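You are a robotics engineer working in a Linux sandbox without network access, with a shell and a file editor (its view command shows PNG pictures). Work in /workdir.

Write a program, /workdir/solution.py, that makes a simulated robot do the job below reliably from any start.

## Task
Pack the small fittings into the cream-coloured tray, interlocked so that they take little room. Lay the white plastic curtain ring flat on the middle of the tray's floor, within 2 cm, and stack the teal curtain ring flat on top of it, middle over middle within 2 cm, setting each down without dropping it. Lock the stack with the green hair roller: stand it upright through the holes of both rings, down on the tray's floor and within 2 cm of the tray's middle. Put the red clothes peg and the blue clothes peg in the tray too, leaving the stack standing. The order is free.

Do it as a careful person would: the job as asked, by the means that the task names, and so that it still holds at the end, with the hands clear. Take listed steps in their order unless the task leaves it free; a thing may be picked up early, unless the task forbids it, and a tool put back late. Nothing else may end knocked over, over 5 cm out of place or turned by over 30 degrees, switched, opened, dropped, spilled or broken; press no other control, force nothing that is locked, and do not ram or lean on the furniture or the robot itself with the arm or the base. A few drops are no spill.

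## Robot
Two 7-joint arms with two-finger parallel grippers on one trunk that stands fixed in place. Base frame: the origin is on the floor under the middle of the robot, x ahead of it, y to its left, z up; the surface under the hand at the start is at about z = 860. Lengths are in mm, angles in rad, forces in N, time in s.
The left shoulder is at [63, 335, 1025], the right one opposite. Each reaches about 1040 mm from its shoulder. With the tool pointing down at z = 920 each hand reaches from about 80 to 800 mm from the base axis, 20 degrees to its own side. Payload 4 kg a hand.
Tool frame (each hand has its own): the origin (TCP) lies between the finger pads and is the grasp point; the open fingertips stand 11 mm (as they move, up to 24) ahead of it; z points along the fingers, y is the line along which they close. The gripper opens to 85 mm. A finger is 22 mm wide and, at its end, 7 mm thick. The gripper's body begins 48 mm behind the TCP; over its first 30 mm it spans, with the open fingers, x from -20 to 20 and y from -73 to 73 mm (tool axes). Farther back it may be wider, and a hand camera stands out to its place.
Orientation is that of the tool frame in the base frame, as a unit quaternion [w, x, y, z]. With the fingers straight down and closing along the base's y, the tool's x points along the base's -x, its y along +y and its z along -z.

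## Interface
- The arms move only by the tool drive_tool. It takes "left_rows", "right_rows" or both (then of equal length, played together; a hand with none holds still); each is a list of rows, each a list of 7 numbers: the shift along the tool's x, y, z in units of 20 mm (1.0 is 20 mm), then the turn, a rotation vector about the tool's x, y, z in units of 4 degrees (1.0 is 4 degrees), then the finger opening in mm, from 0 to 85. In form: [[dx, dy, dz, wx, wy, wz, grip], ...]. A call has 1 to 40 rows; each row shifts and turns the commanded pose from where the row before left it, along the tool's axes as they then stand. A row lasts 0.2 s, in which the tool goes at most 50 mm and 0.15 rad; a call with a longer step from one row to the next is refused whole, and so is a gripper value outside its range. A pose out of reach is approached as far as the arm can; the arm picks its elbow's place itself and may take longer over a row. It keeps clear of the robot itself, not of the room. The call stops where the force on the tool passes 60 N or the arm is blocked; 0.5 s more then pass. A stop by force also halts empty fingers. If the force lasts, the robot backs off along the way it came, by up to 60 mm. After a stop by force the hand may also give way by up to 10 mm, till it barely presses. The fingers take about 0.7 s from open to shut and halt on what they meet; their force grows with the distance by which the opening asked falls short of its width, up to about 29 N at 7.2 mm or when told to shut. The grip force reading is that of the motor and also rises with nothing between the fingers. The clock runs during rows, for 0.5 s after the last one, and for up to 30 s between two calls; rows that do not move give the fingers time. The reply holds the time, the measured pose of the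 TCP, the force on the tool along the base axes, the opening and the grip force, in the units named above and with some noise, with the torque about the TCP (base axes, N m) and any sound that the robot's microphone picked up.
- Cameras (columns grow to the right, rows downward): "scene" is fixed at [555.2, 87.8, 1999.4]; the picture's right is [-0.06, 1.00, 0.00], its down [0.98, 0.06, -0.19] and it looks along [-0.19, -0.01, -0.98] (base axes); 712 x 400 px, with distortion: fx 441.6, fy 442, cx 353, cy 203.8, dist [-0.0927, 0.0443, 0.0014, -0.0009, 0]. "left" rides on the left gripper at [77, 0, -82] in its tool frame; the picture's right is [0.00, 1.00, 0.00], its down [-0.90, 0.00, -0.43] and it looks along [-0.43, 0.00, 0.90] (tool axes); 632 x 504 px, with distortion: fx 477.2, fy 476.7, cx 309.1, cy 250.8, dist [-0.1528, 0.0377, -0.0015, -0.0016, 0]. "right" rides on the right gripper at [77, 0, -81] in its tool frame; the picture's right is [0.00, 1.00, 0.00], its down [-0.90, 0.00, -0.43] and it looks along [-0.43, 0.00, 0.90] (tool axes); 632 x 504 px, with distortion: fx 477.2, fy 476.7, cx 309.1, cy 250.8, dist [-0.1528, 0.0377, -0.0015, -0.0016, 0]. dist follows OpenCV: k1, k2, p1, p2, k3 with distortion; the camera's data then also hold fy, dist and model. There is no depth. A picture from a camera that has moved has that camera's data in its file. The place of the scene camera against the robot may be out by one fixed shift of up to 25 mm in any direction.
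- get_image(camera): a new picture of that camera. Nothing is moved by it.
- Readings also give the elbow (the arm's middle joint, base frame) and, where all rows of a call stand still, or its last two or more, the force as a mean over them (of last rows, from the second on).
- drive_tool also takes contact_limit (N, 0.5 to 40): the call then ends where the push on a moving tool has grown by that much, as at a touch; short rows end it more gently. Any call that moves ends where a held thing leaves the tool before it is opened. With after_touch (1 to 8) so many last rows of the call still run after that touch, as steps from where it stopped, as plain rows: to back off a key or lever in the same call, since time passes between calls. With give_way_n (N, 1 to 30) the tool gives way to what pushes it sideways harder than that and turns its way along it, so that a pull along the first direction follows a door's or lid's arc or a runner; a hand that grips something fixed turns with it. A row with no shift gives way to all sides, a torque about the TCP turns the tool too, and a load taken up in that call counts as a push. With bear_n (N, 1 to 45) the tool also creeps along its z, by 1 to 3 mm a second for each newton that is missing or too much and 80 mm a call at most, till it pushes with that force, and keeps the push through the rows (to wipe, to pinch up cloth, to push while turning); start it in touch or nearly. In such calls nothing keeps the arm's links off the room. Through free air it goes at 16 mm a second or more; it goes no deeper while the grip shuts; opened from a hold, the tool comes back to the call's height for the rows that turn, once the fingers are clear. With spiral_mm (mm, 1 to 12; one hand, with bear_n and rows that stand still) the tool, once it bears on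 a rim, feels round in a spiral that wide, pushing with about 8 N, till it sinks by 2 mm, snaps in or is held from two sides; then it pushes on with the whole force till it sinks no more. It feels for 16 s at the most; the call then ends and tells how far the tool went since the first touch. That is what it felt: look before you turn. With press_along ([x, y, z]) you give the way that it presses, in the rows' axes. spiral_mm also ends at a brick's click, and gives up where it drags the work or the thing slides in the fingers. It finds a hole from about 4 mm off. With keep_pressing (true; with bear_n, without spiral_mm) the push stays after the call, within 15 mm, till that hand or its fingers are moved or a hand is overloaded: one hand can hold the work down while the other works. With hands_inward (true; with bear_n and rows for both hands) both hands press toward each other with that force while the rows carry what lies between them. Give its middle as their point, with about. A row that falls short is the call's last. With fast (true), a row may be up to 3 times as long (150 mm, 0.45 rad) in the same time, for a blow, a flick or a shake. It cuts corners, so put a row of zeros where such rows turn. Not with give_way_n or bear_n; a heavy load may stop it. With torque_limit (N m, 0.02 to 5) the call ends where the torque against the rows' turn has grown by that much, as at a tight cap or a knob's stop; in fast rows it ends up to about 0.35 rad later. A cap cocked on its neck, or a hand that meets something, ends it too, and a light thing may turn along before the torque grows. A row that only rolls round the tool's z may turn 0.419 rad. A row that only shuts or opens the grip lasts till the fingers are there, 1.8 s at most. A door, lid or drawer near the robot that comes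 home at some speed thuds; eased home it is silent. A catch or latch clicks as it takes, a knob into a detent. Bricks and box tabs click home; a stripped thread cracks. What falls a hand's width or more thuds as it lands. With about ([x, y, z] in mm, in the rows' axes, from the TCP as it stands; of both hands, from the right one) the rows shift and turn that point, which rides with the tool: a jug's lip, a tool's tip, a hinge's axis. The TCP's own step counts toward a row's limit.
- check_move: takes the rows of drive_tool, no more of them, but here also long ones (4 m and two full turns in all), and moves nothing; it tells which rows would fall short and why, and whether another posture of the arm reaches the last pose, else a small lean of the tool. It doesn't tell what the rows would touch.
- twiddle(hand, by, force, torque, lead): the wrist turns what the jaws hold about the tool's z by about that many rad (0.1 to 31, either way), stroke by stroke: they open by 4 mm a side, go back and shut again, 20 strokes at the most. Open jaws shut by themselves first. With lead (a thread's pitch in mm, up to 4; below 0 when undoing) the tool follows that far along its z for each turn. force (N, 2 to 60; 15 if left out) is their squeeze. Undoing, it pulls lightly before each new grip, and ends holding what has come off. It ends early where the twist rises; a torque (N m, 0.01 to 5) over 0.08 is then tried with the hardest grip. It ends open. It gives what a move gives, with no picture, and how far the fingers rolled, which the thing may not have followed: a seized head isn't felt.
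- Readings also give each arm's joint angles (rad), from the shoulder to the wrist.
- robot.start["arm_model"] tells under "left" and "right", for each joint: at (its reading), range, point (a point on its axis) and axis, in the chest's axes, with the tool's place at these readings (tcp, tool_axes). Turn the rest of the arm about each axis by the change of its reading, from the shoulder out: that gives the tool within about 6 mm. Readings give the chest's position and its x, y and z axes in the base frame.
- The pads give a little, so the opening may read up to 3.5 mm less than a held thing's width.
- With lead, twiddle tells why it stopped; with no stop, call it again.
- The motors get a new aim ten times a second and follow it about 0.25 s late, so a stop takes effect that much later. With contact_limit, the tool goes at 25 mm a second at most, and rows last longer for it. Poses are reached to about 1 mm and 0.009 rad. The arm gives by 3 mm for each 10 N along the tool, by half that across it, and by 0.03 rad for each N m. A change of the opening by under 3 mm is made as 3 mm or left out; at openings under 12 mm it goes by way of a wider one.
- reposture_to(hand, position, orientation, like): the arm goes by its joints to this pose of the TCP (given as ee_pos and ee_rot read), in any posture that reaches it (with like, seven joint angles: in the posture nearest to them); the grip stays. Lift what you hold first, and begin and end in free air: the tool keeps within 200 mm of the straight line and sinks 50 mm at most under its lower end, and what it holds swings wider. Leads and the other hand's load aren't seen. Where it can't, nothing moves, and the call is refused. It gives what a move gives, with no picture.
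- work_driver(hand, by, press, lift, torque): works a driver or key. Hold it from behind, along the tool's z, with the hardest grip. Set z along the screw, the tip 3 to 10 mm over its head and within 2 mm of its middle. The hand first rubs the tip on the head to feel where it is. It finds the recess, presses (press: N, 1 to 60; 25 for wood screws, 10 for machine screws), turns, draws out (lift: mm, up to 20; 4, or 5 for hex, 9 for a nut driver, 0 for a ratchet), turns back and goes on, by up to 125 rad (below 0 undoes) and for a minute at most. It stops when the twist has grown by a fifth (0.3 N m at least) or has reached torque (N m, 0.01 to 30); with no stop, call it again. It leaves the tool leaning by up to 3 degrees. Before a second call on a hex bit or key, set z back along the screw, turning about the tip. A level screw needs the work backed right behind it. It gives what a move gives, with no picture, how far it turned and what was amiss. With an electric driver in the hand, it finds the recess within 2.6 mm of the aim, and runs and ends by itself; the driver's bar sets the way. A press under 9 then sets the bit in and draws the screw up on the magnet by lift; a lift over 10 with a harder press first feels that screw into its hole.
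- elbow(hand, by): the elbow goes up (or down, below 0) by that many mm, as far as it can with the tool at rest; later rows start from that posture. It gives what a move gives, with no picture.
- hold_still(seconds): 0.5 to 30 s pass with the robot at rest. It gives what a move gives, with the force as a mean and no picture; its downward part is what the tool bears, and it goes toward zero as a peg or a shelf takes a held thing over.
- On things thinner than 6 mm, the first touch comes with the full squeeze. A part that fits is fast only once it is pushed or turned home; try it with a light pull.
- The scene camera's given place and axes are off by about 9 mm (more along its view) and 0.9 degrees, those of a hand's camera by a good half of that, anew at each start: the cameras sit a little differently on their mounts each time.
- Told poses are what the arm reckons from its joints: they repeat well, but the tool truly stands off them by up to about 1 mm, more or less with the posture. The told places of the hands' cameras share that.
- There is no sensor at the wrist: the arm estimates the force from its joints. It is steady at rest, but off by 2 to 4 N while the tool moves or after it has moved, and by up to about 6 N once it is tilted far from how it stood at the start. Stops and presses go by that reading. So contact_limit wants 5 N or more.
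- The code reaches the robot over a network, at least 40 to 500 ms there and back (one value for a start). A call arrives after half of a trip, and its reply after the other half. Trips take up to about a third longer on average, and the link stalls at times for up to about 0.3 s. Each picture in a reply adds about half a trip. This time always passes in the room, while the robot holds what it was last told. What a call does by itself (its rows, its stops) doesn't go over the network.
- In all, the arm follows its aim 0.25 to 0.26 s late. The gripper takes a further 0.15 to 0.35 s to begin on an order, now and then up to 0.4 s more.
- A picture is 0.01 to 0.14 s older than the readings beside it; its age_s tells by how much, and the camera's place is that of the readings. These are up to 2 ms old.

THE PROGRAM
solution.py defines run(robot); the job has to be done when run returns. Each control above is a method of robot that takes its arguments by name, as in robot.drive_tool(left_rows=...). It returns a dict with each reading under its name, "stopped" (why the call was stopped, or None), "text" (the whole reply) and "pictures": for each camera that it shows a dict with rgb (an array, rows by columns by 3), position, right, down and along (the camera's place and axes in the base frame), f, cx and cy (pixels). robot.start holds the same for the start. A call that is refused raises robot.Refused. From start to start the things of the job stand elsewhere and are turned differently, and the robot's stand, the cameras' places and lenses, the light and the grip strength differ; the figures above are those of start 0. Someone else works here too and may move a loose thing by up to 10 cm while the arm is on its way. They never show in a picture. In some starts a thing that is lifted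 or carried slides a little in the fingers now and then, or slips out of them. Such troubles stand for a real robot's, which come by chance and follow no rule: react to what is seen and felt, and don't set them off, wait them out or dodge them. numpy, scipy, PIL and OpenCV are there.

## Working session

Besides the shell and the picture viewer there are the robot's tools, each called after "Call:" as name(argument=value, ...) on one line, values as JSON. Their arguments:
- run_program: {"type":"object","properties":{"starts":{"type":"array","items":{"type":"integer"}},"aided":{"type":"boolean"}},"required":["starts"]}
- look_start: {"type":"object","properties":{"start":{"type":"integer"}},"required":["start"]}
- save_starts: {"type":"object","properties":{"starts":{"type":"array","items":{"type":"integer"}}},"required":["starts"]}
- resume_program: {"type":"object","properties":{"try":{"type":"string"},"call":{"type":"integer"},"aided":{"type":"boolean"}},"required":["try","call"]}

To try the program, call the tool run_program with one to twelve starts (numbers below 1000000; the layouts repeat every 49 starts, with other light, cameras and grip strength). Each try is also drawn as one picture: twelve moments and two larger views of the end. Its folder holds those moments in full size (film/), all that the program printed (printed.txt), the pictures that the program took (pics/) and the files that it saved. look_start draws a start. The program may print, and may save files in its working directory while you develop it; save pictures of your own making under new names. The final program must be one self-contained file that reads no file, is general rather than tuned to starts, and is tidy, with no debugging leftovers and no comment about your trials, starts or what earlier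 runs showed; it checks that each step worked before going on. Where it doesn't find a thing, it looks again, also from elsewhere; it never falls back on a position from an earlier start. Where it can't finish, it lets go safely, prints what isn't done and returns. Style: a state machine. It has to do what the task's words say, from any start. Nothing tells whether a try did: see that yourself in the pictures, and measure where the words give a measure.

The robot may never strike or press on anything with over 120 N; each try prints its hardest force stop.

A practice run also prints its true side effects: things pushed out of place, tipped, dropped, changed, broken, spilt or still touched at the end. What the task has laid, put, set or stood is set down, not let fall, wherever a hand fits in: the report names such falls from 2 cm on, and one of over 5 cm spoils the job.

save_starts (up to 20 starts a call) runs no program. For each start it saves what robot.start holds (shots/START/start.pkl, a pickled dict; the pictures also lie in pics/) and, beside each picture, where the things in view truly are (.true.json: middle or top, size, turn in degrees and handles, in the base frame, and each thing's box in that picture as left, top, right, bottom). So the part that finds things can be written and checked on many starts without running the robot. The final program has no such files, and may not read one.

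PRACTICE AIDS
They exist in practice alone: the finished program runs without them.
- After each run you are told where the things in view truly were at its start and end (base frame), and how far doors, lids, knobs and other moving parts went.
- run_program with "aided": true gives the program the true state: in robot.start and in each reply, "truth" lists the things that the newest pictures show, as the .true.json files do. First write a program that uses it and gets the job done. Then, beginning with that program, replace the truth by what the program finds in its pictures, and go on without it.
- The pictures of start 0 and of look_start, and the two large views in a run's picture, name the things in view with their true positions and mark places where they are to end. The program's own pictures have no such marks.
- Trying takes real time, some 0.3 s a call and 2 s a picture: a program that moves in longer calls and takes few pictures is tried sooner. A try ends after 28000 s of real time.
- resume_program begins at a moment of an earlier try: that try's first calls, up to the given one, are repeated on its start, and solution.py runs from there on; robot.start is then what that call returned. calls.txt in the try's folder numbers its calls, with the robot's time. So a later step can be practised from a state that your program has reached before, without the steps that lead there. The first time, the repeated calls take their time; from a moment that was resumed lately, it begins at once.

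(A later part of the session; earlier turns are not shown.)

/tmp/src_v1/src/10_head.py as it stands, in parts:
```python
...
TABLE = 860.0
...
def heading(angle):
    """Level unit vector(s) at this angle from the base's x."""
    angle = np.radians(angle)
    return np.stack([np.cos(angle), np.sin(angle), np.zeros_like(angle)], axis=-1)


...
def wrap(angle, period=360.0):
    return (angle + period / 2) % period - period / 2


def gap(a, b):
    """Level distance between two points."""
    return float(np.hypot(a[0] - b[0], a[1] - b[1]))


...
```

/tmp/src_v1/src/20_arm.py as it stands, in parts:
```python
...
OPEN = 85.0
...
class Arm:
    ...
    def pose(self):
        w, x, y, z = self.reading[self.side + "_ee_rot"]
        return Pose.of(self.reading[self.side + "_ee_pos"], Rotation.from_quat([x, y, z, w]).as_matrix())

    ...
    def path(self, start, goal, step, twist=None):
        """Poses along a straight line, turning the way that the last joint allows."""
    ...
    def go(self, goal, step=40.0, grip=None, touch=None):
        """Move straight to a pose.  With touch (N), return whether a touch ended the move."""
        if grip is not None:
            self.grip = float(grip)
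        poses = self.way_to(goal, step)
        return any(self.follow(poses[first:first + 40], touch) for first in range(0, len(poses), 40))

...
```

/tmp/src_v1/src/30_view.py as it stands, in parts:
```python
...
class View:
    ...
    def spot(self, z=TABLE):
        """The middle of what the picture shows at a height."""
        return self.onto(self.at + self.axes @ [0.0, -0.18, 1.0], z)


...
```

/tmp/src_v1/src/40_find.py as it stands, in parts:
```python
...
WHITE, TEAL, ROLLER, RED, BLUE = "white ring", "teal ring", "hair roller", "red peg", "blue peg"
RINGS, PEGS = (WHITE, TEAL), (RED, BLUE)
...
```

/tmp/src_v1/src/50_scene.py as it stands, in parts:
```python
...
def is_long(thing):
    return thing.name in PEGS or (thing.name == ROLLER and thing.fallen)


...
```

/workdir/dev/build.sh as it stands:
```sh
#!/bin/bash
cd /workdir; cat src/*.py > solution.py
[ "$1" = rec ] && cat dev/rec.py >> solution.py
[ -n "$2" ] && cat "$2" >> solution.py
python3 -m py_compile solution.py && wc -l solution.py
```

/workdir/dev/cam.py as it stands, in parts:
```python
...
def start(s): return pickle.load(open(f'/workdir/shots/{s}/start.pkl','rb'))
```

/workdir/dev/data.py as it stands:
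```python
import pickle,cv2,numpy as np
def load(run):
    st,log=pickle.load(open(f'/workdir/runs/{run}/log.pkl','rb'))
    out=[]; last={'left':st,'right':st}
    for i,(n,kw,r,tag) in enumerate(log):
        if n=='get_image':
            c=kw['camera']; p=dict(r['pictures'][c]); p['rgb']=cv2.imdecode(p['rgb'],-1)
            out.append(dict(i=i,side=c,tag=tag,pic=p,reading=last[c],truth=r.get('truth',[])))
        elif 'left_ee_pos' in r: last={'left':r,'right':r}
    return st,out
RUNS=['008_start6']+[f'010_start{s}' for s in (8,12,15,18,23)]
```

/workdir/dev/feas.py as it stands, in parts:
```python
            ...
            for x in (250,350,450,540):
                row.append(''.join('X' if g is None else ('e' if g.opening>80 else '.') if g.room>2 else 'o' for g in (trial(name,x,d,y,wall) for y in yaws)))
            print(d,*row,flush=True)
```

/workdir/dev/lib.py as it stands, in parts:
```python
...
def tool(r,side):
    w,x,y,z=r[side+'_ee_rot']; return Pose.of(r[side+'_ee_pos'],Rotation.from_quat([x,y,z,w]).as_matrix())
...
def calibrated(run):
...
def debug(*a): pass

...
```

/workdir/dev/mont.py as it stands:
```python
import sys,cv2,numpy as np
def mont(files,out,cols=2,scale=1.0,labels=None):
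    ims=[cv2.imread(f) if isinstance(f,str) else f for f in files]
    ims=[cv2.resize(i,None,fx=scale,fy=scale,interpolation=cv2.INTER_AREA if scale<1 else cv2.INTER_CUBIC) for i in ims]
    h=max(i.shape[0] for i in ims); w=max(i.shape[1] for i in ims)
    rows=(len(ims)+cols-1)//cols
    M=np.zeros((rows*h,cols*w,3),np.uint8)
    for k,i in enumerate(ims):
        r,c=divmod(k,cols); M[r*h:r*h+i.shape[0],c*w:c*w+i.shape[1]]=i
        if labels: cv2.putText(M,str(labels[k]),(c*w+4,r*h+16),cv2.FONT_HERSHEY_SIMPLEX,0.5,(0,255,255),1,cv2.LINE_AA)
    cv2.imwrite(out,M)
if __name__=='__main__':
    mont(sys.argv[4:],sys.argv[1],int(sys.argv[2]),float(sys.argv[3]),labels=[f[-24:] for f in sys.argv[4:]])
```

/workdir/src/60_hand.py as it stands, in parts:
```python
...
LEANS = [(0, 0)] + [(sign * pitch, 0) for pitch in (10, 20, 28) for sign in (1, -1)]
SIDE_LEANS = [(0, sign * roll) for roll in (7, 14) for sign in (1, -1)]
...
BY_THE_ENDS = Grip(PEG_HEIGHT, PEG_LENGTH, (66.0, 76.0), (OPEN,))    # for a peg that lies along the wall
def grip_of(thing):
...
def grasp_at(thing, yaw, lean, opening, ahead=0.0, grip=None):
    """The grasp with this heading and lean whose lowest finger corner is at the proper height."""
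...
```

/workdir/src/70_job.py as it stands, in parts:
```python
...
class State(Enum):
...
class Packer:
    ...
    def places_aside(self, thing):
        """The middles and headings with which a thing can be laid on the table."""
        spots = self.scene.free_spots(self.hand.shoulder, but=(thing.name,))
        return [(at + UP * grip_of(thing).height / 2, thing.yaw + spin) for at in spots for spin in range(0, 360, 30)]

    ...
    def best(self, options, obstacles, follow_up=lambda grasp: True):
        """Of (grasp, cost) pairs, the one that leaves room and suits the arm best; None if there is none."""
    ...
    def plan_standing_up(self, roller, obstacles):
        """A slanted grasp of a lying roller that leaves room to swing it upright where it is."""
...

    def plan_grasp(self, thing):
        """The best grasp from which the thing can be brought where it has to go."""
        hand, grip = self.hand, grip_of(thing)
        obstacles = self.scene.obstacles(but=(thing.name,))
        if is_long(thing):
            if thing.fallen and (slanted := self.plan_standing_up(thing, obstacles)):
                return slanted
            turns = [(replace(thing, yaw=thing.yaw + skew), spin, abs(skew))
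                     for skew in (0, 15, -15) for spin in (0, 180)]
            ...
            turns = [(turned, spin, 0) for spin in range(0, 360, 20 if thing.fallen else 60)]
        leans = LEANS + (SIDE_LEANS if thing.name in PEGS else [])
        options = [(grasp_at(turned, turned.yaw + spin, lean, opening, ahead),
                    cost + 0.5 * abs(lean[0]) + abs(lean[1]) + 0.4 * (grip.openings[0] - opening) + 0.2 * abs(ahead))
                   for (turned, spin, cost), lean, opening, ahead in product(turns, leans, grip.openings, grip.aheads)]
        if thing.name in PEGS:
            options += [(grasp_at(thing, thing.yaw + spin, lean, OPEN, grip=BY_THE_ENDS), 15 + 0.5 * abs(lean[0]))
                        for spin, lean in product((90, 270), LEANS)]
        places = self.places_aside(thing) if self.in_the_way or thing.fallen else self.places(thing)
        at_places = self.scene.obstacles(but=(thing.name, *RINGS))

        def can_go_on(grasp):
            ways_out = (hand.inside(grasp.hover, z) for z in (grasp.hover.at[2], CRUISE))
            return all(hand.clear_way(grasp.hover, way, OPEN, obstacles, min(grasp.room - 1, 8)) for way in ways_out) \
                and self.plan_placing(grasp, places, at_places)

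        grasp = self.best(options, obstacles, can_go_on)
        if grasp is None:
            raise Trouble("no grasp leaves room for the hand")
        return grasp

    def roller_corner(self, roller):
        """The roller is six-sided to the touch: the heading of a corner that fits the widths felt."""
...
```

```bash
cd /workdir; python3 - <<'E'
J='src/70_job.py'
s=open(J).read()
i,j=s.index('    def plan_grasp(self, thing):'),s.index("        places = self.places_aside(thing) if self")
new='''    def ways_to_grasp(self, thing):
        """(grasp, cost) pairs.  A long thing may be taken askew: the pads then turn it, so they need more opening."""
        grip = grip_of(thing)
        if is_long(thing):
            skews = (0, 15, -15) + ((30, -30, 45, -45) if thing.name in PEGS else ())
            turns = [(replace(thing, yaw=thing.yaw + skew), spin, abs(skew)) for skew in skews for spin in (0, 180)]
        else:
            turned = replace(thing, yaw=self.roller_corner(thing)) if thing.name == ROLLER else thing
            turns = [(turned, spin, 0) for spin in range(0, 360, 20 if thing.fallen else 60)]
        leans = LEANS + (SIDE_LEANS if thing.name in PEGS else [])
        for (turned, spin, skew), lean, opening, ahead in product(turns, leans, grip.openings, grip.aheads):
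            if skew <= 15 or (opening == grip.openings[0] and not lean[1]):
                yield (grasp_at(turned, turned.yaw + spin, lean, opening + 0.7 * max(skew - 15, 0), ahead),
                       skew + 0.5 * abs(lean[0]) + abs(lean[1]) + 0.4 * (grip.openings[0] - opening) + 0.2 * abs(ahead))
        if thing.name in PEGS:
            for spin, lean in product((90, 270), LEANS):
                yield grasp_at(thing, thing.yaw + spin, lean, OPEN, grip=BY_THE_ENDS), 15 + 0.5 * abs(lean[0])

    def plan_grasp(self, thing):
        """The best grasp from which the thing can be brought where it has to go."""
        hand, obstacles = self.hand, self.scene.obstacles(but=(thing.name,))
        if thing.name == ROLLER and thing.fallen and (slanted := self.plan_standing_up(thing, obstacles)):
            return slanted
'''
s=s[:i]+new+s[j:]
s=s.replace("grasp = self.best(options, obstacles, can_go_on)","grasp = self.best(self.ways_to_grasp(thing), obstacles, can_go_on)")
open(J,'w').write(s)
E
sed -i "s/('e' if g.opening>80 else '.')/('e' if g.opening>80 else 'S' if g.opening>45 else 's' if g.opening>35 else '.')/" dev/feas.py
time dev/py dev/feas.py p 45 55 70 & (dev/py dev/feas.py p 85 100 >/tmp/t.txt); wait; cat /tmp/t.txt
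```

```text
wall -700
45 eSSs........sSSoeeeXoSSs......sSSoee eeSs.........sSSeeeeoSSs.......sSoee eees..........sSeeeeeSSs.......sSoee eees..........sseeeeeoSs.......sSoee
55 eSs.........sSSeeeeoSSs.......sSSeee ees..........sSeeeeeSSs........sSeee eee...........seeeeeeSs.........seee eeee..........seeeeeees.........seee
70 e...........seeeeee.ss........seeeee ee...........seeeeeess.........eeeee eee...........eeeeeees..........eeee eeee..........eeeeeeee..........eeee
wall -600
45 oSSs........sSSoeeoXoSSs......sSSoee eees..........sSeeeeeSSs.......sSoee eees...........seeeeeoSs.......sSoee eees...........seeeeeoSs.......sSoee
55 eSs.........ssSeeeeoSSs......ssSoeee eee...........seeeeeeSs.........seee eeee...........eeeeeees.........seee eeee...........eeeeeees.........seee
70 ee...........seeeeeess.......sseeeee eeee..........eeeeeeee..........eeee eeee...........eeeeeee..........eeee eeee...........eeeeeeee.........eeee
wall -700
85 ............eeeee.............eeeee. .............eeee..............eeee. ..............eee..............eeee. ..............eee..............eeee.
100 ............eeee..............eeeee. .............eee...............eeee. ..............ee...............eeee. ...............e................eee.
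wall -600
85 .............eeee..ee.........eeeee. ..............eee..............eeee. ..............eee...............eee. ..............eee...............eee.
100 ............eeee...............eeee. ...............e................eee. ...............e................eee. ...............e................eee.
real	1m1.707s
user	1m1.064s
sys	0m0.051s
```

```bash
cd /workdir; cat > dev/t.py <<'E'
from lib import *
import os
for run in sorted(os.listdir('runs')):
    if run<'015' or not os.path.exists(f'runs/{run}/log.pkl'): continue
    try: st,o=load(run)
    except Exception as e: continue
    if not any(d['truth'] for d in o): continue
    try: o=calibrated(run)
    except Exception as e: print(run,e); continue
    out=[]
    for d in o:
        if d['tag'] and d['tag'][0]=='GRASP' and d['tag'][1] in PEGS:
            name=d['tag'][1]
            T=[t for t in d['truth'] if name.split()[0] in t['name'] and 'peg' in t['name']]
            if not T: continue
            t=T[0]; c=np.array(t.get('middle',t.get('center',[0,0,0])))
            f=spot(d['view'],name,c,70,c[2]-6)
            if f: 
                e=f[0].at-c; out.append((round(float(e@heading(f[0].yaw)),1),round(float(e@heading(f[0].yaw+90)),1),round(wrap(f[0].yaw-t['turn']),1)))
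    print(run,out,flush=True)
print(t)
E
dev/py dev/t.py; cat dev/drop.py
```

```text
015_start13 []
015_start22 []
015_start4 []
015_start7 []
016_start10 []
016_start11 []
016_start14 []
016_start17 []
016_start19 []
016_start20 []
016_start5 []
016_start9 []
017_start10 []
017_start21 []
017_start24 []
017_start26 []
017_start27 []
017_start28 []
018_start21 []
018_start24 []
018_start26 []
018_start27 []
023_start30 []
import random as _random
SALT, CHANCE = "a", {RED: .3, BLUE: .3, WHITE: .3, TEAL: .4, ROLLER: .8}
def _run(rec):
    rng = _random.Random(str(rec.start['left_ee_pos']) + SALT)
    packer = Packer(rec)
    plan = {name: rng.randint(0, 3) for name in ORDER if rng.random() < CHANCE[name]}
    debug("plan", str(plan))
    orig = Arm.drive
    def drive(self, rows, **options):
        name = packer.name
        if packer.held and name in plan and not options and any(abs(x) > 1e-9 for r in rows for x in r[:6]):
            plan[name] -= 1
            if plan[name] < 0:
                del plan[name]
                orig(self, rows[:rng.randint(1, len(rows))])
                debug("dropping", name, self.pose)
                orig(self, [[0] * 6 + [min(85, self.width + 14)]] * 2)
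                orig(self, [[0] * 6 + [0]] * 2)
                self.reading = dict(self.reading, stopped="the held thing left the tool")
                return
        orig(self, rows, **options)
    Arm.drive = drive
    try: packer.run()
    finally: Arm.drive = origTraceback (most recent call last):
  File "/workdir/dev/t.py", line 21, in <module>
    print(t)
          ^
NameError: name 't' is not defined. Did you mean: 'T'?
```

```bash
cd /workdir; cat > dev/t.py <<'E'
from lib import *
o=calibrated('023_start30')
for d in o:
    if d['tag'] and d['tag'][0]=='GRASP': print(d['i'],d['tag'],d['truth'][:3] if d['truth'] else d['truth']); break
E
dev/py dev/t.py; cat dev/verdict.py
```

```text
61 ('GRASP', 'red peg') [{'name': 'curtain ring', 'centre': [270.0, -570.0, 866.0], 'size': [54.0, 47.0, 12.0], 'yaw': 180.0, 'tilt': 0, 'foot_top_z': [860.0, 872.0]}, {'name': 'sorting tray', 'top': [309.0, -88.0, 864.0], 'size': [158.0, 188.0], 'yaw': -89.0}, {'name': 'curtain ring', 'centre': [397.0, 179.0, 866.0], 'size': [54.0, 47.0, 12.0], 'yaw': -135.0, 'tilt': 0, 'foot_top_z': [860.0, 872.0]}]
"""verdict.py PREFIX: short summary of debug logs"""
import sys,glob,re,os
for r in sorted(glob.glob(f'/workdir/runs/{sys.argv[1]}*')):
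    if not os.path.exists(r+'/debug.txt'): continue
    L=open(r+'/debug.txt').read().split('\n')
    g=lambda w:[re.sub(r' +',' ',l.split('] ',1)[1][len(w)+1:]) for l in L if '] '+w+' ' in l]
    print(os.path.basename(r),'surveys',len(g('SURVEY')),'down',*[x.split()[0] for x in g('set down')],'| room',*[x.split('room')[-1] for x in g('grasp')],'| held',*g('held'),'| tries',len(g('try')),'| elbow',min(float(x.split()[0]) for x in g('elbow')))
```

```bash
cd /workdir; cat > dev/t.py <<'E'
from lib import *
import os
for run in sorted(os.listdir('runs')):
    if run<'015' or not os.path.exists(f'runs/{run}/log.pkl'): continue
    try: st,o=load(run)
    except Exception as e: continue
    if not any(d['truth'] for d in o): continue
    try: o=calibrated(run)
    except Exception as e: print(run,e); continue
    out=[]
    for d in o:
        if d['tag'] and d['tag'][0]=='GRASP' and d['tag'][1] in PEGS:
            name=d['tag'][1]
            f=spot(d['view'],name,d['view'].tool.at,70,860)
            T=[t for t in d['truth'] if 'peg' in t['name'] and 'centre' in t]
            if f and T:
                t=min(T,key=lambda t:gap(t['centre'],f[0].at)); c=np.array(t['centre'])
                e=f[0].at-c; out.append((round(float(e@heading(f[0].yaw)),1),round(float(e@heading(f[0].yaw+90)),1),round(wrap(f[0].yaw-t['yaw']),1)))
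    print(run,out,flush=True)
print(t)
E
dev/py dev/t.py
```

```text
Traceback (most recent call last):
  File "/workdir/dev/t.py", line 18, in <module>
    e=f[0].at-c; out.append((round(float(e@heading(f[0].yaw)),1),round(float(e@heading(f[0].yaw+90)),1),round(wrap(f[0].yaw-t['yaw']),1)))
                                                                                                                            ~^^^^^^^
KeyError: 'yaw'
```

```bash
cd /workdir; sed -i "s/t\['yaw'\]/t.get('yaw',0)/" dev/t.py; dev/py dev/t.py
```

```text
015_start13 [(-0.1, -2.4, np.float64(117.0)), (-1.6, 3.6, np.float64(-0.3))]
015_start22 [(2.4, 3.0, np.float64(-0.0)), (-3.6, -2.9, np.float64(-8.8))]
015_start4 [(-2.3, 2.6, np.float64(-0.4)), (-1.8, 2.4, np.float64(-1.0)), (-0.8, 2.7, np.float64(-0.2))]
015_start7 [(0.3, -3.2, np.float64(116.5)), (-1.3, -2.3, np.float64(168.8))]
016_start10 [(0.3, -4.1, np.float64(147.0)), (-0.3, -3.7, np.float64(-75.8))]
016_start11 [(0.1, 3.2, np.float64(-0.3)), (-0.7, -2.5, np.float64(-158.0))]
016_start14 [(-0.6, 4.3, np.float64(-0.1)), (0.2, -3.7, np.float64(178.4))]
016_start17 [(-2.4, -2.7, np.float64(-161.9)), (-2.8, -3.1, np.float64(-147.1))]
016_start19 [(0.1, 3.7, np.float64(-0.0)), (-3.7, -2.9, np.float64(52.4))]
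016_start20 [(-0.5, -3.0, np.float64(-113.2)), (-0.2, -3.2, np.float64(147.4))]
016_start5 [(1.8, 3.2, np.float64(-0.4)), (-3.3, 4.7, np.float64(-0.6))]
016_start9 [(-1.5, -4.2, np.float64(152.7)), (-0.8, -2.9, np.float64(-168.1))]
017_start10 [(0.0, -3.7, np.float64(147.0)), (-0.3, -3.7, np.float64(162.0)), (-1.3, 3.7, np.float64(0.5))]
017_start21 [(-1.0, -3.6, np.float64(84.1)), (-0.7, 4.4, np.float64(0.2)), (-2.9, -3.3, np.float64(101.6)), (-0.8, -3.7, np.float64(90.7))]
017_start24 [(-1.4, 4.4, np.float64(0.4)), (-0.1, 3.3, np.float64(0.3)), (3.2, 2.8, np.float64(-0.2))]
017_start26 [(1.4, 3.5, np.float64(0.2)), (1.3, 3.7, np.float64(0.7))]
017_start27 [(-0.6, 2.0, np.float64(-0.5)), (-0.6, -2.5, np.float64(-106.4))]
017_start28 [(-3.1, -2.4, np.float64(119.4)), (-2.0, 2.9, np.float64(0.0))]
018_start21 [(-0.8, -4.1, np.float64(84.1)), (-0.3, -3.2, np.float64(101.6)), (3.3, -0.5, np.float64(179.1)), (-3.4, 0.1, np.float64(-0.9)), (2.1, 1.1, np.float64(179.3))]
018_start24 [(-1.7, 4.1, np.float64(0.6)), (0.1, 3.5, np.float64(-0.0)), (-2.7, 3.9, np.float64(0.9)), (1.7, -2.8, np.float64(81.8))]
018_start26 [(1.1, 3.8, np.float64(0.2)), (1.0, 4.0, np.float64(0.8))]
018_start27 [(0.1, -2.1, np.float64(-94.8)), (-1.1, -2.5, np.float64(-106.4))]
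023_start30 [(-1.1, -4.0, np.float64(-36.6)), (0.4, 3.2, np.float64(-0.4)), (0.6, 3.3, np.float64(-0.6)), (-1.5, -3.1, np.float64(-167.7))]
{'name': 'peg jaw', 'centre': [352.0, -274.0, 866.0], 'handles': [[384.0, -272.0, 866.0]], 'moves': 'turns', 'axis': [0.0, 0.0, 1.0], 'pivot': [353.0, -270.0, 866.0], 'now': -0.0, 'shut_open': [0.0, 18.0]}
```

```bash
cd /workdir; cat > dev/wall.py <<'E'
import random as _random
def _run(rec):
    rng = _random.Random(str(rec.start['left_ee_pos']) + "b")
    class P(Packer):
        todo = {n: (rng.uniform(330, 470), rng.uniform(50, 62), rng.choice((0, -15, 10, 180, 165, 195, -30, 150))) for n in PEGS}
        mode = {n: rng.choice("Sse") for n in PEGS}
        walled = set()
        def walling(self, name):
            return name in self.todo and self.hand.side == "right"
        def places(self, thing):
            if self.walling(thing.name):
                x, d, yaw = self.todo[thing.name]
                spots = [np.array([x + dx, self.scene.wall - 10 + d + dd, TABLE + 6]) for dx, dd in ((0, 0),)]
                return [(at, yaw) for at in spots]
            return super().places(thing)
        def ways_to_grasp(self, thing):
            ways = list(super().ways_to_grasp(thing))
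            if thing.name in PEGS and self.hand.side == "left" and self.tries[thing.name] <= 2:
                lo, hi = {"S": (45, 60), "s": (35, 45), "e": (80, 90)}[self.mode[thing.name]]
                ways = [(g, c) for g, c in ways if lo < g.opening < hi and abs(g.pose.pitch) > 15]
            return ways
        def grasp(self):
            try: return super().grasp()
            except Trouble as t:
                if "no grasp" in str(t) and self.walling(self.name): del self.todo[self.name]
                raise
        def place(self):
            s = super().place()
            if self.walling(self.name):
                debug("walled", self.name, str(self.todo.pop(self.name))); self.laid.discard(self.name)
            return s
        def choose(self):
            s = super().choose()
            return State.FINISH if self.name not in PEGS else s
    P(rec).run()
E
dev/build.sh rec dev/wall.py
python3 - <<'E'
import json,glob
for s in range(30):
    fs=glob.glob(f'/workdir/shots/{s}/**/*scene*.true.json',recursive=True)
    if not fs: continue
    T=json.load(open(fs[0])); T=T if isinstance(T,list) else T.get('things',T)
    print(s,[(t['name'][:9],[round(v) for v in t.get('centre',t.get('top'))[:2]]) for t in T if t['name'] in('clothes peg','sorting tray') or ('peg' in t['name'] and 'jaw' not in t['name'])])
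E
```

```text
1868 solution.py
0 [('sorting t', [400, 17]), ('clothes p', [500, -426]), ('sorting t', [400, 17]), ('clothes p', [433, -196])]
1 [('sorting t', [444, -173]), ('clothes p', [319, -470]), ('sorting t', [444, -173]), ('clothes p', [442, -557])]
2 [('sorting t', [397, -56]), ('clothes p', [448, -327]), ('sorting t', [397, -56]), ('clothes p', [308, -252])]
3 [('sorting t', [509, -80]), ('clothes p', [330, -333]), ('sorting t', [509, -80]), ('clothes p', [345, -508])]
4 [('sorting t', [398, -130]), ('clothes p', [441, -335]), ('sorting t', [398, -130]), ('clothes p', [261, -289])]
5 [('sorting t', [346, -69]), ('clothes p', [478, -425]), ('sorting t', [346, -69]), ('clothes p', [281, -266])]
6 [('sorting t', [447, -45]), ('clothes p', [333, -575]), ('sorting t', [447, -45]), ('clothes p', [402, -374])]
7 [('sorting t', [366, 213]), ('clothes p', [314, -380]), ('sorting t', [366, 213]), ('clothes p', [390, -39])]
8 [('sorting t', [368, -29]), ('clothes p', [607, -176]), ('sorting t', [368, -29]), ('clothes p', [353, -311])]
9 [('sorting t', [389, -82]), ('clothes p', [430, -352]), ('sorting t', [389, -82]), ('clothes p', [293, -244])]
10 [('sorting t', [399, -20]), ('clothes p', [311, -433]), ('sorting t', [399, -20]), ('clothes p', [319, -288])]
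11 [('sorting t', [268, -134]), ('clothes p', [348, -406]), ('sorting t', [268, -134]), ('clothes p', [421, -487])]
12 [('sorting t', [305, 49]), ('clothes p', [338, -126]), ('sorting t', [305, 49]), ('clothes p', [273, -379])]
13 [('sorting t', [364, -103]), ('clothes p', [325, -474]), ('sorting t', [364, -103]), ('clothes p', [274, -333])]
14 [('sorting t', [333, 95]), ('clothes p', [422, -430]), ('sorting t', [333, 95]), ('clothes p', [321, -108])]
15 [('sorting t', [364, -108]), ('clothes p', [357, -291]), ('sorting t', [364, -108]), ('clothes p', [518, -125])]
16 [('sorting t', [406, 129]), ('clothes p', [591, -97]), ('sorting t', [406, 129]), ('clothes p', [276, -165])]
17 [('sorting t', [404, -148]), ('clothes p', [439, -497]), ('sorting t', [404, -148]), ('clothes p', [302, -349])]
18 [('sorting t', [264, -110]), ('clothes p', [360, -416]), ('sorting t', [264, -110]), ('clothes p', [440, -284])]
19 [('sorting t', [520, 62]), ('clothes p', [547, -272]), ('sorting t', [520, 62]), ('clothes p', [457, -190])]
20 [('sorting t', [427, 106]), ('clothes p', [267, -161]), ('sorting t', [427, 106]), ('clothes p', [315, -84])]
21 [('sorting t', [327, 64]), ('clothes p', [473, -402]), ('sorting t', [327, 64]), ('clothes p', [327, -346])]
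22 [('sorting t', [364, 90]), ('clothes p', [273, -74]), ('sorting t', [364, 90]), ('clothes p', [361, -253])]
23 [('sorting t', [432, -177]), ('clothes p', [473, -494]), ('sorting t', [432, -177]), ('clothes p', [385, -552])]
24 [('sorting t', [433, -23]), ('clothes p', [367, -400]), ('sorting t', [433, -23]), ('clothes p', [335, -276])]
25 [('sorting t', [373, 50]), ('clothes p', [361, -518]), ('sorting t', [373, 50]), ('clothes p', [544, -337])]
26 [('sorting t', [352, 21]), ('clothes p', [459, -527]), ('sorting t', [352, 21]), ('clothes p', [290, -356])]
27 [('sorting t', [394, -26]), ('clothes p', [267, -586]), ('sorting t', [394, -26]), ('clothes p', [323, -402])]
28 [('sorting t', [328, 11]), ('clothes p', [423, -494]), ('sorting t', [328, 11]), ('clothes p', [566, -157])]
29 [('sorting t', [425, 17]), ('clothes p', [209, -375]), ('sorting t', [425, 17]), ('clothes p', [383, -319])]
```

```bash
cd /workdir; python3 - <<'E'
s=open('dev/wall.py').read()
s=s.replace("-30, 150))) for n in PEGS}","-30, 150))) for n in (RED,)}").replace('thing.name in PEGS and self.hand.side == "left" and self.tries[thing.name] <= 2','thing.name == BLUE and self.tries[thing.name] <= 2').replace('rng.choice("Sse")','rng.choice("SSse")')
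open('dev/wall.py','w').write(s)
E
dev/build.sh rec dev/wall.py
```

```text
1868 solution.py
```

Call:
run_program(starts=[2,4,9,10,13,17], aided=true)

```text
start 2: the program ran to its end; ended at 268 s after 172 calls; force stops 0; side effects: none; picture: runs/024_start2/film.png
truly, at the start (base frame, mm): curtain ring middle [493.0, -444.0, 866.0], turned -96.0 degrees; sorting tray top [397.0, -56.0, 864.0], turned 112.0 degrees; curtain ring middle [668.0, 207.0, 866.0], turned 173.0 degrees; hair roller middle [420.0, 442.0, 891.0], turned 151.0 degrees; clothes peg middle [448.0, -327.0, 866.0], turned 141.0 degrees; sorting tray middle [397.0, -56.0, 882.0], turned 112.0 degrees; clothes peg middle [308.0, -252.0, 866.0], turned -81.0 degrees; peg jaw middle [316.0, -252.0, 866.0], turned to -0.0 degrees (shut 0.0, open 18.0); peg jaw middle [441.0, -332.0, 866.0], turned to -0.0 degrees (shut 0.0, open 18.0); bath sponge middle [580.0, -200.0, 876.0]; rechargeable battery middle [630.0, 39.0, 885.0], turned -90.0 degrees; electric toothbrush middle [700.0, -80.0, 971.0], turned -90.0 degrees; rechargeable battery middle [630.0, -25.0, 885.0], turned -90.0 degrees; rechargeable battery middle [650.0, 71.0, 885.0], turned -90.0 degrees; rechargeable battery middle [650.0, 7.0, 885.0], turned -90.0 degrees; wax tin middle [620.0, 300.0, 895.0], turned -90.0 degrees
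truly, at the end (base frame, mm): curtain ring middle [493.0, -444.0, 866.0], turned -96.0 degrees; sorting tray top [397.0, -56.0, 864.0], turned 112.0 degrees; curtain ring middle [668.0, 207.0, 866.0], turned 173.0 degrees; hair roller middle [420.0, 442.0, 891.0], turned 151.0 degrees; clothes peg middle [452.0, -32.0, 870.0], turned 113.0 degrees; sorting tray middle [397.0, -56.0, 882.0], turned 112.0 degrees; clothes peg middle [340.0, -77.0, 870.0], turned -69.0 degrees; teal gel nail stand middle [580.0, 500.0, 873.0], turned -90.0 degrees; nail polish bottle middle [610.0, 400.0, 896.0], turned -70.0 degrees; peg jaw middle [348.0, -76.0, 870.0], turned to -0.0 degrees (shut 0.0, open 18.0); wax tin middle [620.0, 300.0, 895.0], turned -90.0 degrees
truly, parts that move: peg jaw turns from 0 (shut) to 18 (open) degrees: -0 at the start, -0 to -0 on the way, -0 at the end; peg jaw turns from 0 (shut) to 18 (open) degrees: -0 at the start, -0 to -0 on the way, -0 at the end; wax warmer dial turns from 0 (shut) to 240 (open) degrees: 0 at the start, 0 to 0 on the way, 0 at the end; water flosser switch turns from 0 (shut) to 20 (open) degrees: -0 at the start, -0 to -0 on the way, -0 at the end; peg jaw turns from 0 (shut) to 18 (open) degrees: -0 at the start, -0 to -0 on the way, -0 at the end; peg jaw turns from 0 (shut) to 18 (open) degrees: -0 at the start, -0 to -0 on the way, -0 at the end; battery charger switch turns from 0 (shut) to 20 (open) degrees: 0 at the start, 0 to 0 on the way, 0 at the end; peg jaw turns from 0 (shut) to 18 (open) degrees: -0 at the start, -0 to -0 on the way, -0 at the end
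grasp, red peg: no grasp leaves room for the hand
grasp, red peg: the grip reads 0.0 mm
Not done: white ring, teal ring, hair roller

start 4: the program ran to its end; ended at 250 s after 139 calls; force stops 0; side effects: none; picture: runs/024_start4/film.png
truly, at the start (base frame, mm): curtain ring middle [579.0, 22.0, 866.0], turned -13.0 degrees; sorting tray top [398.0, -130.0, 864.0], turned 149.0 degrees; curtain ring middle [516.0, 493.0, 866.0], turned -61.0 degrees; hair roller middle [384.0, 529.0, 891.0], turned 144.0 degrees; clothes peg middle [441.0, -335.0, 866.0], turned 44.0 degrees; sorting tray middle [398.0, -130.0, 882.0], turned 149.0 degrees; clothes peg middle [261.0, -289.0, 866.0], turned -20.0 degrees; bath sponge middle [580.0, -200.0, 876.0]; peg jaw middle [437.0, -328.0, 866.0], turned to -0.0 degrees (shut 0.0, open 18.0); electric toothbrush middle [700.0, -80.0, 971.0], turned -90.0 degrees; peg jaw middle [266.0, -282.0, 866.0], turned to -0.0 degrees (shut 0.0, open 18.0); rechargeable battery middle [630.0, 31.0, 885.0], turned -90.0 degrees; rechargeable battery middle [650.0, 63.0, 885.0], turned -90.0 degrees; rechargeable battery middle [630.0, 95.0, 885.0], turned -90.0 degrees; rechargeable battery middle [650.0, 127.0, 885.0], turned -90.0 degrees; wax tin middle [620.0, 300.0, 895.0], turned -90.0 degrees
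truly, at the end (base frame, mm): curtain ring middle [579.0, 22.0, 866.0], turned -13.0 degrees; sorting tray top [398.0, -130.0, 864.0], turned 149.0 degrees; curtain ring middle [516.0, 493.0, 866.0], turned -61.0 degrees; hair roller middle [384.0, 529.0, 891.0], turned 144.0 degrees; clothes peg middle [428.0, -79.0, 870.0], turned 149.0 degrees; sorting tray middle [398.0, -130.0, 882.0], turned 149.0 degrees; clothes peg middle [370.0, -176.0, 870.0], turned 149.0 degrees; peg jaw middle [364.0, -182.0, 870.0], turned to -0.0 degrees (shut 0.0, open 18.0); teal gel nail stand middle [580.0, 500.0, 873.0], turned -90.0 degrees; nail polish bottle middle [610.0, 400.0, 896.0], turned -70.0 degrees; wax tin middle [620.0, 300.0, 895.0], turned -90.0 degrees; peg jaw middle [422.0, -85.0, 870.0], turned to -0.0 degrees (shut 0.0, open 18.0)
truly, parts that move: peg jaw turns from 0 (shut) to 18 (open) degrees: -0 at the start, -0 to -0 on the way, -0 at the end; peg jaw turns from 0 (shut) to 18 (open) degrees: -0 at the start, -0 to -0 on the way, -0 at the end; wax warmer dial turns from 0 (shut) to 240 (open) degrees: 0 at the start, 0 to 0 on the way, 0 at the end; water flosser switch turns from 0 (shut) to 20 (open) degrees: -0 at the start, -0 to -0 on the way, -0 at the end; peg jaw turns from 0 (shut) to 18 (open) degrees: -0 at the start, -0 to -0 on the way, -0 at the end; peg jaw turns from 0 (shut) to 18 (open) degrees: -0 at the start, -0 to -0 on the way, -0 at the end; peg jaw turns from 0 (shut) to 18 (open) degrees: -0 at the start, -0 to -0 on the way, -0 at the end; peg jaw turns from 0 (shut) to 18 (open) degrees: -0 at the start, -0 to -0 on the way, -0 at the end
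grasp, red peg: no grasp leaves room for the hand
Not done: white ring, teal ring, hair roller

start 9: the program ran to its end; ended at 350 s after 183 calls; force stops 0; side effects: none; picture: runs/024_start9/film.png
truly, at the start (base frame, mm): curtain ring middle [300.0, -302.0, 866.0], turned 4.0 degrees; sorting tray top [389.0, -82.0, 864.0], turned 65.0 degrees; curtain ring middle [295.0, 213.0, 866.0], turned 170.0 degrees; hair roller middle [435.0, 289.0, 891.0], turned -78.0 degrees; clothes peg middle [430.0, -352.0, 866.0], turned 153.0 degrees; sorting tray middle [389.0, -82.0, 882.0], turned 65.0 degrees; clothes peg middle [293.0, -244.0, 866.0], turned -168.0 degrees; rechargeable battery middle [630.0, -18.0, 885.0], turned -90.0 degrees; rechargeable battery middle [650.0, 14.0, 885.0], turned -90.0 degrees; rechargeable battery middle [650.0, -50.0, 885.0], turned -90.0 degrees; rechargeable battery middle [630.0, -82.0, 885.0], turned -90.0 degrees; wax tin middle [620.0, 250.0, 895.0], turned -90.0 degrees; electric toothbrush middle [700.0, -130.0, 971.0], turned -90.0 degrees; wax warmer dial middle [723.0, 240.0, 903.0], turned to 0.0 degrees (shut 0.0, open 240.0); battery charger switch middle [782.0, 6.0, 880.0], turned to 0.0 degrees (shut 0.0, open 20.0); peg jaw middle [293.0, -252.0, 866.0], turned to -0.0 degrees (shut 0.0, open 18.0)
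truly, at the end (base frame, mm): curtain ring middle [300.0, -302.0, 866.0], turned 4.0 degrees; sorting tray top [389.0, -82.0, 864.0], turned 65.0 degrees; curtain ring middle [295.0, 213.0, 866.0], turned 170.0 degrees; hair roller middle [435.0, 289.0, 891.0], turned -78.0 degrees; clothes peg middle [334.0, -55.0, 870.0], turned -113.0 degrees; sorting tray middle [389.0, -82.0, 882.0], turned 65.0 degrees; clothes peg middle [439.0, -96.0, 870.0], turned -113.0 degrees; teal gel nail stand middle [580.0, 450.0, 873.0], turned -90.0 degrees; nail polish bottle middle [610.0, 350.0, 896.0], turned -70.0 degrees; bath sponge middle [580.0, -250.0, 876.0]; peg jaw middle [341.0, -61.0, 870.0], turned to -0.0 degrees (shut 0.0, open 18.0); peg jaw middle [446.0, -101.0, 870.0], turned to -0.0 degrees (shut 0.0, open 18.0)
truly, parts that move: wax warmer dial turns from 0 (shut) to 240 (open) degrees: 0 at the start, 0 to 0 on the way, 0 at the end; battery charger switch turns from 0 (shut) to 20 (open) degrees: 0 at the start, 0 to 0 on the way, 0 at the end; peg jaw turns from 0 (shut) to 18 (open) degrees: -0 at the start, -0 to -0 on the way, -0 at the end; peg jaw turns from 0 (shut) to 18 (open) degrees: -0 at the start, -0 to -0 on the way, -0 at the end; peg jaw turns from 0 (shut) to 18 (open) degrees: -0 at the start, -0 to -0 on the way, -0 at the end; water flosser switch turns from 0 (shut) to 20 (open) degrees: -0 at the start, -0 to -0 on the way, -0 at the end; peg jaw turns from 0 (shut) to 18 (open) degrees: -0 at the start, -0 to -0 on the way, -0 at the end; peg jaw turns from 0 (shut) to 18 (open) degrees: -0 at the start, -0 to -0 on the way, -0 at the end
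grasp, red peg: the grip reads 0.0 mm
Not done: white ring, teal ring, hair roller

start 10: the program ran to its end; ended at 253 s after 163 calls; force stops 0; side effects: none; picture: runs/024_start10/film.png
truly, at the start (base frame, mm): curtain ring middle [380.0, -277.0, 866.0], turned 130.0 degrees; sorting tray top [399.0, -20.0, 864.0], turned 79.0 degrees; curtain ring middle [264.0, 293.0, 866.0], turned -177.0 degrees; hair roller middle [506.0, 280.0, 891.0], turned -138.0 degrees; clothes peg middle [311.0, -433.0, 866.0], turned 147.0 degrees; sorting tray middle [399.0, -20.0, 882.0], turned 79.0 degrees; clothes peg middle [319.0, -288.0, 866.0], turned -76.0 degrees; rechargeable battery middle [545.0, 88.0, 885.0], turned -90.0 degrees; rechargeable battery middle [565.0, 120.0, 885.0], turned -90.0 degrees; rechargeable battery middle [545.0, 24.0, 885.0], turned -90.0 degrees; rechargeable battery middle [565.0, 56.0, 885.0], turned -90.0 degrees; peg jaw middle [327.0, -288.0, 866.0], turned to -0.0 degrees (shut 0.0, open 18.0); wax tin middle [620.0, 250.0, 895.0], turned -90.0 degrees; bath sponge middle [580.0, -250.0, 876.0]; peg jaw middle [305.0, -439.0, 866.0], turned to -0.0 degrees (shut 0.0, open 18.0); wax warmer dial middle [723.0, 240.0, 903.0], turned to 0.0 degrees (shut 0.0, open 240.0)
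truly, at the end (base frame, mm): curtain ring middle [380.0, -277.0, 866.0], turned 130.0 degrees; sorting tray top [399.0, -20.0, 864.0], turned 79.0 degrees; curtain ring middle [264.0, 293.0, 866.0], turned -177.0 degrees; hair roller middle [506.0, 280.0, 891.0], turned -138.0 degrees; clothes peg middle [339.0, -6.0, 870.0], turned -99.0 degrees; sorting tray middle [399.0, -20.0, 882.0], turned 79.0 degrees; clothes peg middle [459.0, -29.0, 870.0], turned 79.0 degrees; teal gel nail stand middle [580.0, 450.0, 873.0], turned -90.0 degrees; nail polish bottle middle [610.0, 350.0, 896.0], turned -70.0 degrees; bath sponge middle [580.0, -250.0, 876.0]
truly, parts that move: peg jaw turns from 0 (shut) to 18 (open) degrees: -0 at the start, -0 to -0 on the way, -0 at the end; peg jaw turns from 0 (shut) to 18 (open) degrees: -0 at the start, -0 to -0 on the way, -0 at the end; wax warmer dial turns from 0 (shut) to 240 (open) degrees: 0 at the start, 0 to 0 on the way, 0 at the end; peg jaw turns from 0 (shut) to 18 (open) degrees: -0 at the start, -0 to -0 on the way, -0 at the end; battery charger switch turns from 0 (shut) to 20 (open) degrees: 0 at the start, 0 to 0 on the way, 0 at the end; water flosser switch turns from 0 (shut) to 20 (open) degrees: -0 at the start, -0 to -0 on the way, -0 at the end; peg jaw turns from 0 (shut) to 18 (open) degrees: -0 at the start, -0 to -0 on the way, -0 at the end; peg jaw turns from 0 (shut) to 18 (open) degrees: -0 at the start, -0 to -0 on the way, -0 at the end
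grasp, red peg: no grasp leaves room for the hand
grasp, red peg: the grip reads 0.0 mm
Not done: white ring, teal ring, hair roller

start 13: the program ran to its end; ended at 333 s after 204 calls; force stops 0; side effects: none; picture: runs/024_start13/film.png
truly, at the start (base frame, mm): curtain ring middle [474.0, -473.0, 866.0], turned 175.0 degrees; sorting tray top [364.0, -103.0, 864.0], turned -60.0 degrees; curtain ring middle [469.0, 308.0, 866.0], turned -4.0 degrees; hair roller middle [465.0, 150.0, 891.0], turned -40.0 degrees; clothes peg middle [325.0, -474.0, 866.0], turned 117.0 degrees; sorting tray middle [364.0, -103.0, 882.0], turned -60.0 degrees; clothes peg middle [274.0, -333.0, 866.0], turned 17.0 degrees; peg jaw middle [274.0, -325.0, 866.0], turned to -0.0 degrees (shut 0.0, open 18.0); peg jaw middle [317.0, -476.0, 866.0], turned to -0.0 degrees (shut 0.0, open 18.0); bath sponge middle [580.0, -300.0, 876.0]; rechargeable battery middle [630.0, -172.0, 885.0], turned -90.0 degrees; electric toothbrush middle [700.0, -180.0, 971.0], turned -90.0 degrees; rechargeable battery middle [630.0, -108.0, 885.0], turned -90.0 degrees; rechargeable battery middle [650.0, -140.0, 885.0], turned -90.0 degrees; rechargeable battery middle [650.0, -76.0, 885.0], turned -90.0 degrees; wax tin middle [620.0, 200.0, 895.0], turned -90.0 degrees
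truly, at the end (base frame, mm): curtain ring middle [474.0, -473.0, 866.0], turned 175.0 degrees; sorting tray top [364.0, -103.0, 864.0], turned -60.0 degrees; curtain ring middle [469.0, 308.0, 866.0], turned -4.0 degrees; hair roller middle [465.0, 150.0, 891.0], turned -40.0 degrees; clothes peg middle [311.0, -134.0, 870.0], turned -60.0 degrees; sorting tray middle [364.0, -103.0, 882.0], turned -60.0 degrees; clothes peg middle [414.0, -71.0, 870.0], turned 120.0 degrees; peg jaw middle [319.0, -132.0, 870.0], turned to -0.0 degrees (shut 0.0, open 18.0); teal gel nail stand middle [580.0, 400.0, 873.0], turned -90.0 degrees; bath sponge middle [580.0, -300.0, 876.0]; nail polish bottle middle [610.0, 300.0, 896.0], turned -70.0 degrees
truly, parts that move: peg jaw turns from 0 (shut) to 18 (open) degrees: -0 at the start, -0 to -0 on the way, -0 at the end; peg jaw turns from 0 (shut) to 18 (open) degrees: -0 at the start, -0 to -0 on the way, -0 at the end; peg jaw turns from 0 (shut) to 18 (open) degrees: -0 at the start, -0 to -0 on the way, -0 at the end; wax warmer dial turns from 0 (shut) to 240 (open) degrees: 0 at the start, 0 to 0 on the way, 0 at the end; water flosser switch turns from 0 (shut) to 20 (open) degrees: -0 at the start, -0 to -0 on the way, -0 at the end; peg jaw turns from 0 (shut) to 18 (open) degrees: -0 at the start, -0 to -0 on the way, -0 at the end; peg jaw turns from 0 (shut) to 18 (open) degrees: -0 at the start, -0 to -0 on the way, -0 at the end; peg jaw turns from 0 (shut) to 18 (open) degrees: -0 at the start, -0 to -0 on the way, -0 at the end
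grasp, blue peg: the fingers met something on the way down
grasp, blue peg: the fingers met something on the way down
Not done: white ring, teal ring, hair roller

start 17: the program ran to its end; ended at 449 s after 215 calls; force stops 0; side effects: none; picture: runs/024_start17/film.png
truly, at the start (base frame, mm): curtain ring middle [280.0, -445.0, 866.0], turned -86.0 degrees; sorting tray top [404.0, -148.0, 864.0], turned 25.0 degrees; curtain ring middle [298.0, 187.0, 866.0], turned 8.0 degrees; hair roller middle [423.0, 301.0, 891.0], turned 6.0 degrees; clothes peg middle [439.0, -497.0, 866.0], turned -162.0 degrees; sorting tray middle [404.0, -148.0, 882.0], turned 25.0 degrees; clothes peg middle [302.0, -349.0, 866.0], turned -147.0 degrees; peg jaw middle [304.0, -357.0, 866.0], turned to -0.0 degrees (shut 0.0, open 18.0); peg jaw middle [439.0, -505.0, 866.0], turned to -0.0 degrees (shut 0.0, open 18.0); rechargeable battery middle [630.0, -92.0, 885.0], turned -90.0 degrees; rechargeable battery middle [650.0, -60.0, 885.0], turned -90.0 degrees; wax tin middle [620.0, 200.0, 895.0], turned -90.0 degrees; rechargeable battery middle [650.0, -124.0, 885.0], turned -90.0 degrees; rechargeable battery middle [630.0, -156.0, 885.0], turned -90.0 degrees; bath sponge middle [580.0, -300.0, 876.0]; electric toothbrush middle [700.0, -180.0, 971.0], turned -90.0 degrees
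truly, at the end (base frame, mm): curtain ring middle [280.0, -445.0, 866.0], turned -86.0 degrees; sorting tray top [404.0, -148.0, 864.0], turned 25.0 degrees; curtain ring middle [298.0, 187.0, 866.0], turned 8.0 degrees; hair roller middle [423.0, 301.0, 891.0], turned 6.0 degrees; clothes peg middle [428.0, -195.0, 870.0], turned -157.0 degrees; sorting tray middle [404.0, -148.0, 882.0], turned 25.0 degrees; clothes peg middle [385.0, -88.0, 870.0], turned -153.0 degrees; peg jaw middle [429.0, -203.0, 870.0], turned to -0.0 degrees (shut 0.0, open 18.0); teal gel nail stand middle [580.0, 400.0, 873.0], turned -90.0 degrees; bath sponge middle [580.0, -300.0, 876.0]; peg jaw middle [387.0, -96.0, 870.0], turned to -0.0 degrees (shut 0.0, open 18.0); nail polish bottle middle [610.0, 300.0, 896.0], turned -70.0 degrees
truly, parts that move: peg jaw turns from 0 (shut) to 18 (open) degrees: -0 at the start, -0 to -0 on the way, -0 at the end; peg jaw turns from 0 (shut) to 18 (open) degrees: -0 at the start, -0 to -0 on the way, -0 at the end; wax warmer dial turns from 0 (shut) to 240 (open) degrees: 0 at the start, 0 to 0 on the way, 0 at the end; peg jaw turns from 0 (shut) to 18 (open) degrees: -0 at the start, -0 to -0 on the way, -0 at the end; battery charger switch turns from 0 (shut) to 20 (open) degrees: 0 at the start, 0 to 0 on the way, 0 at the end; water flosser switch turns from 0 (shut) to 20 (open) degrees: -0 at the start, -0 to -0 on the way, -0 at the end; peg jaw turns from 0 (shut) to 18 (open) degrees: -0 at the start, -0 to -0 on the way, -0 at the end; peg jaw turns from 0 (shut) to 18 (open) degrees: -0 at the start, -0 to -0 on the way, -0 at the end
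grasp, red peg: the grip reads 0.0 mm
grasp, blue peg: the fingers met something on the way down
Not done: white ring, teal ring, hair roller
```

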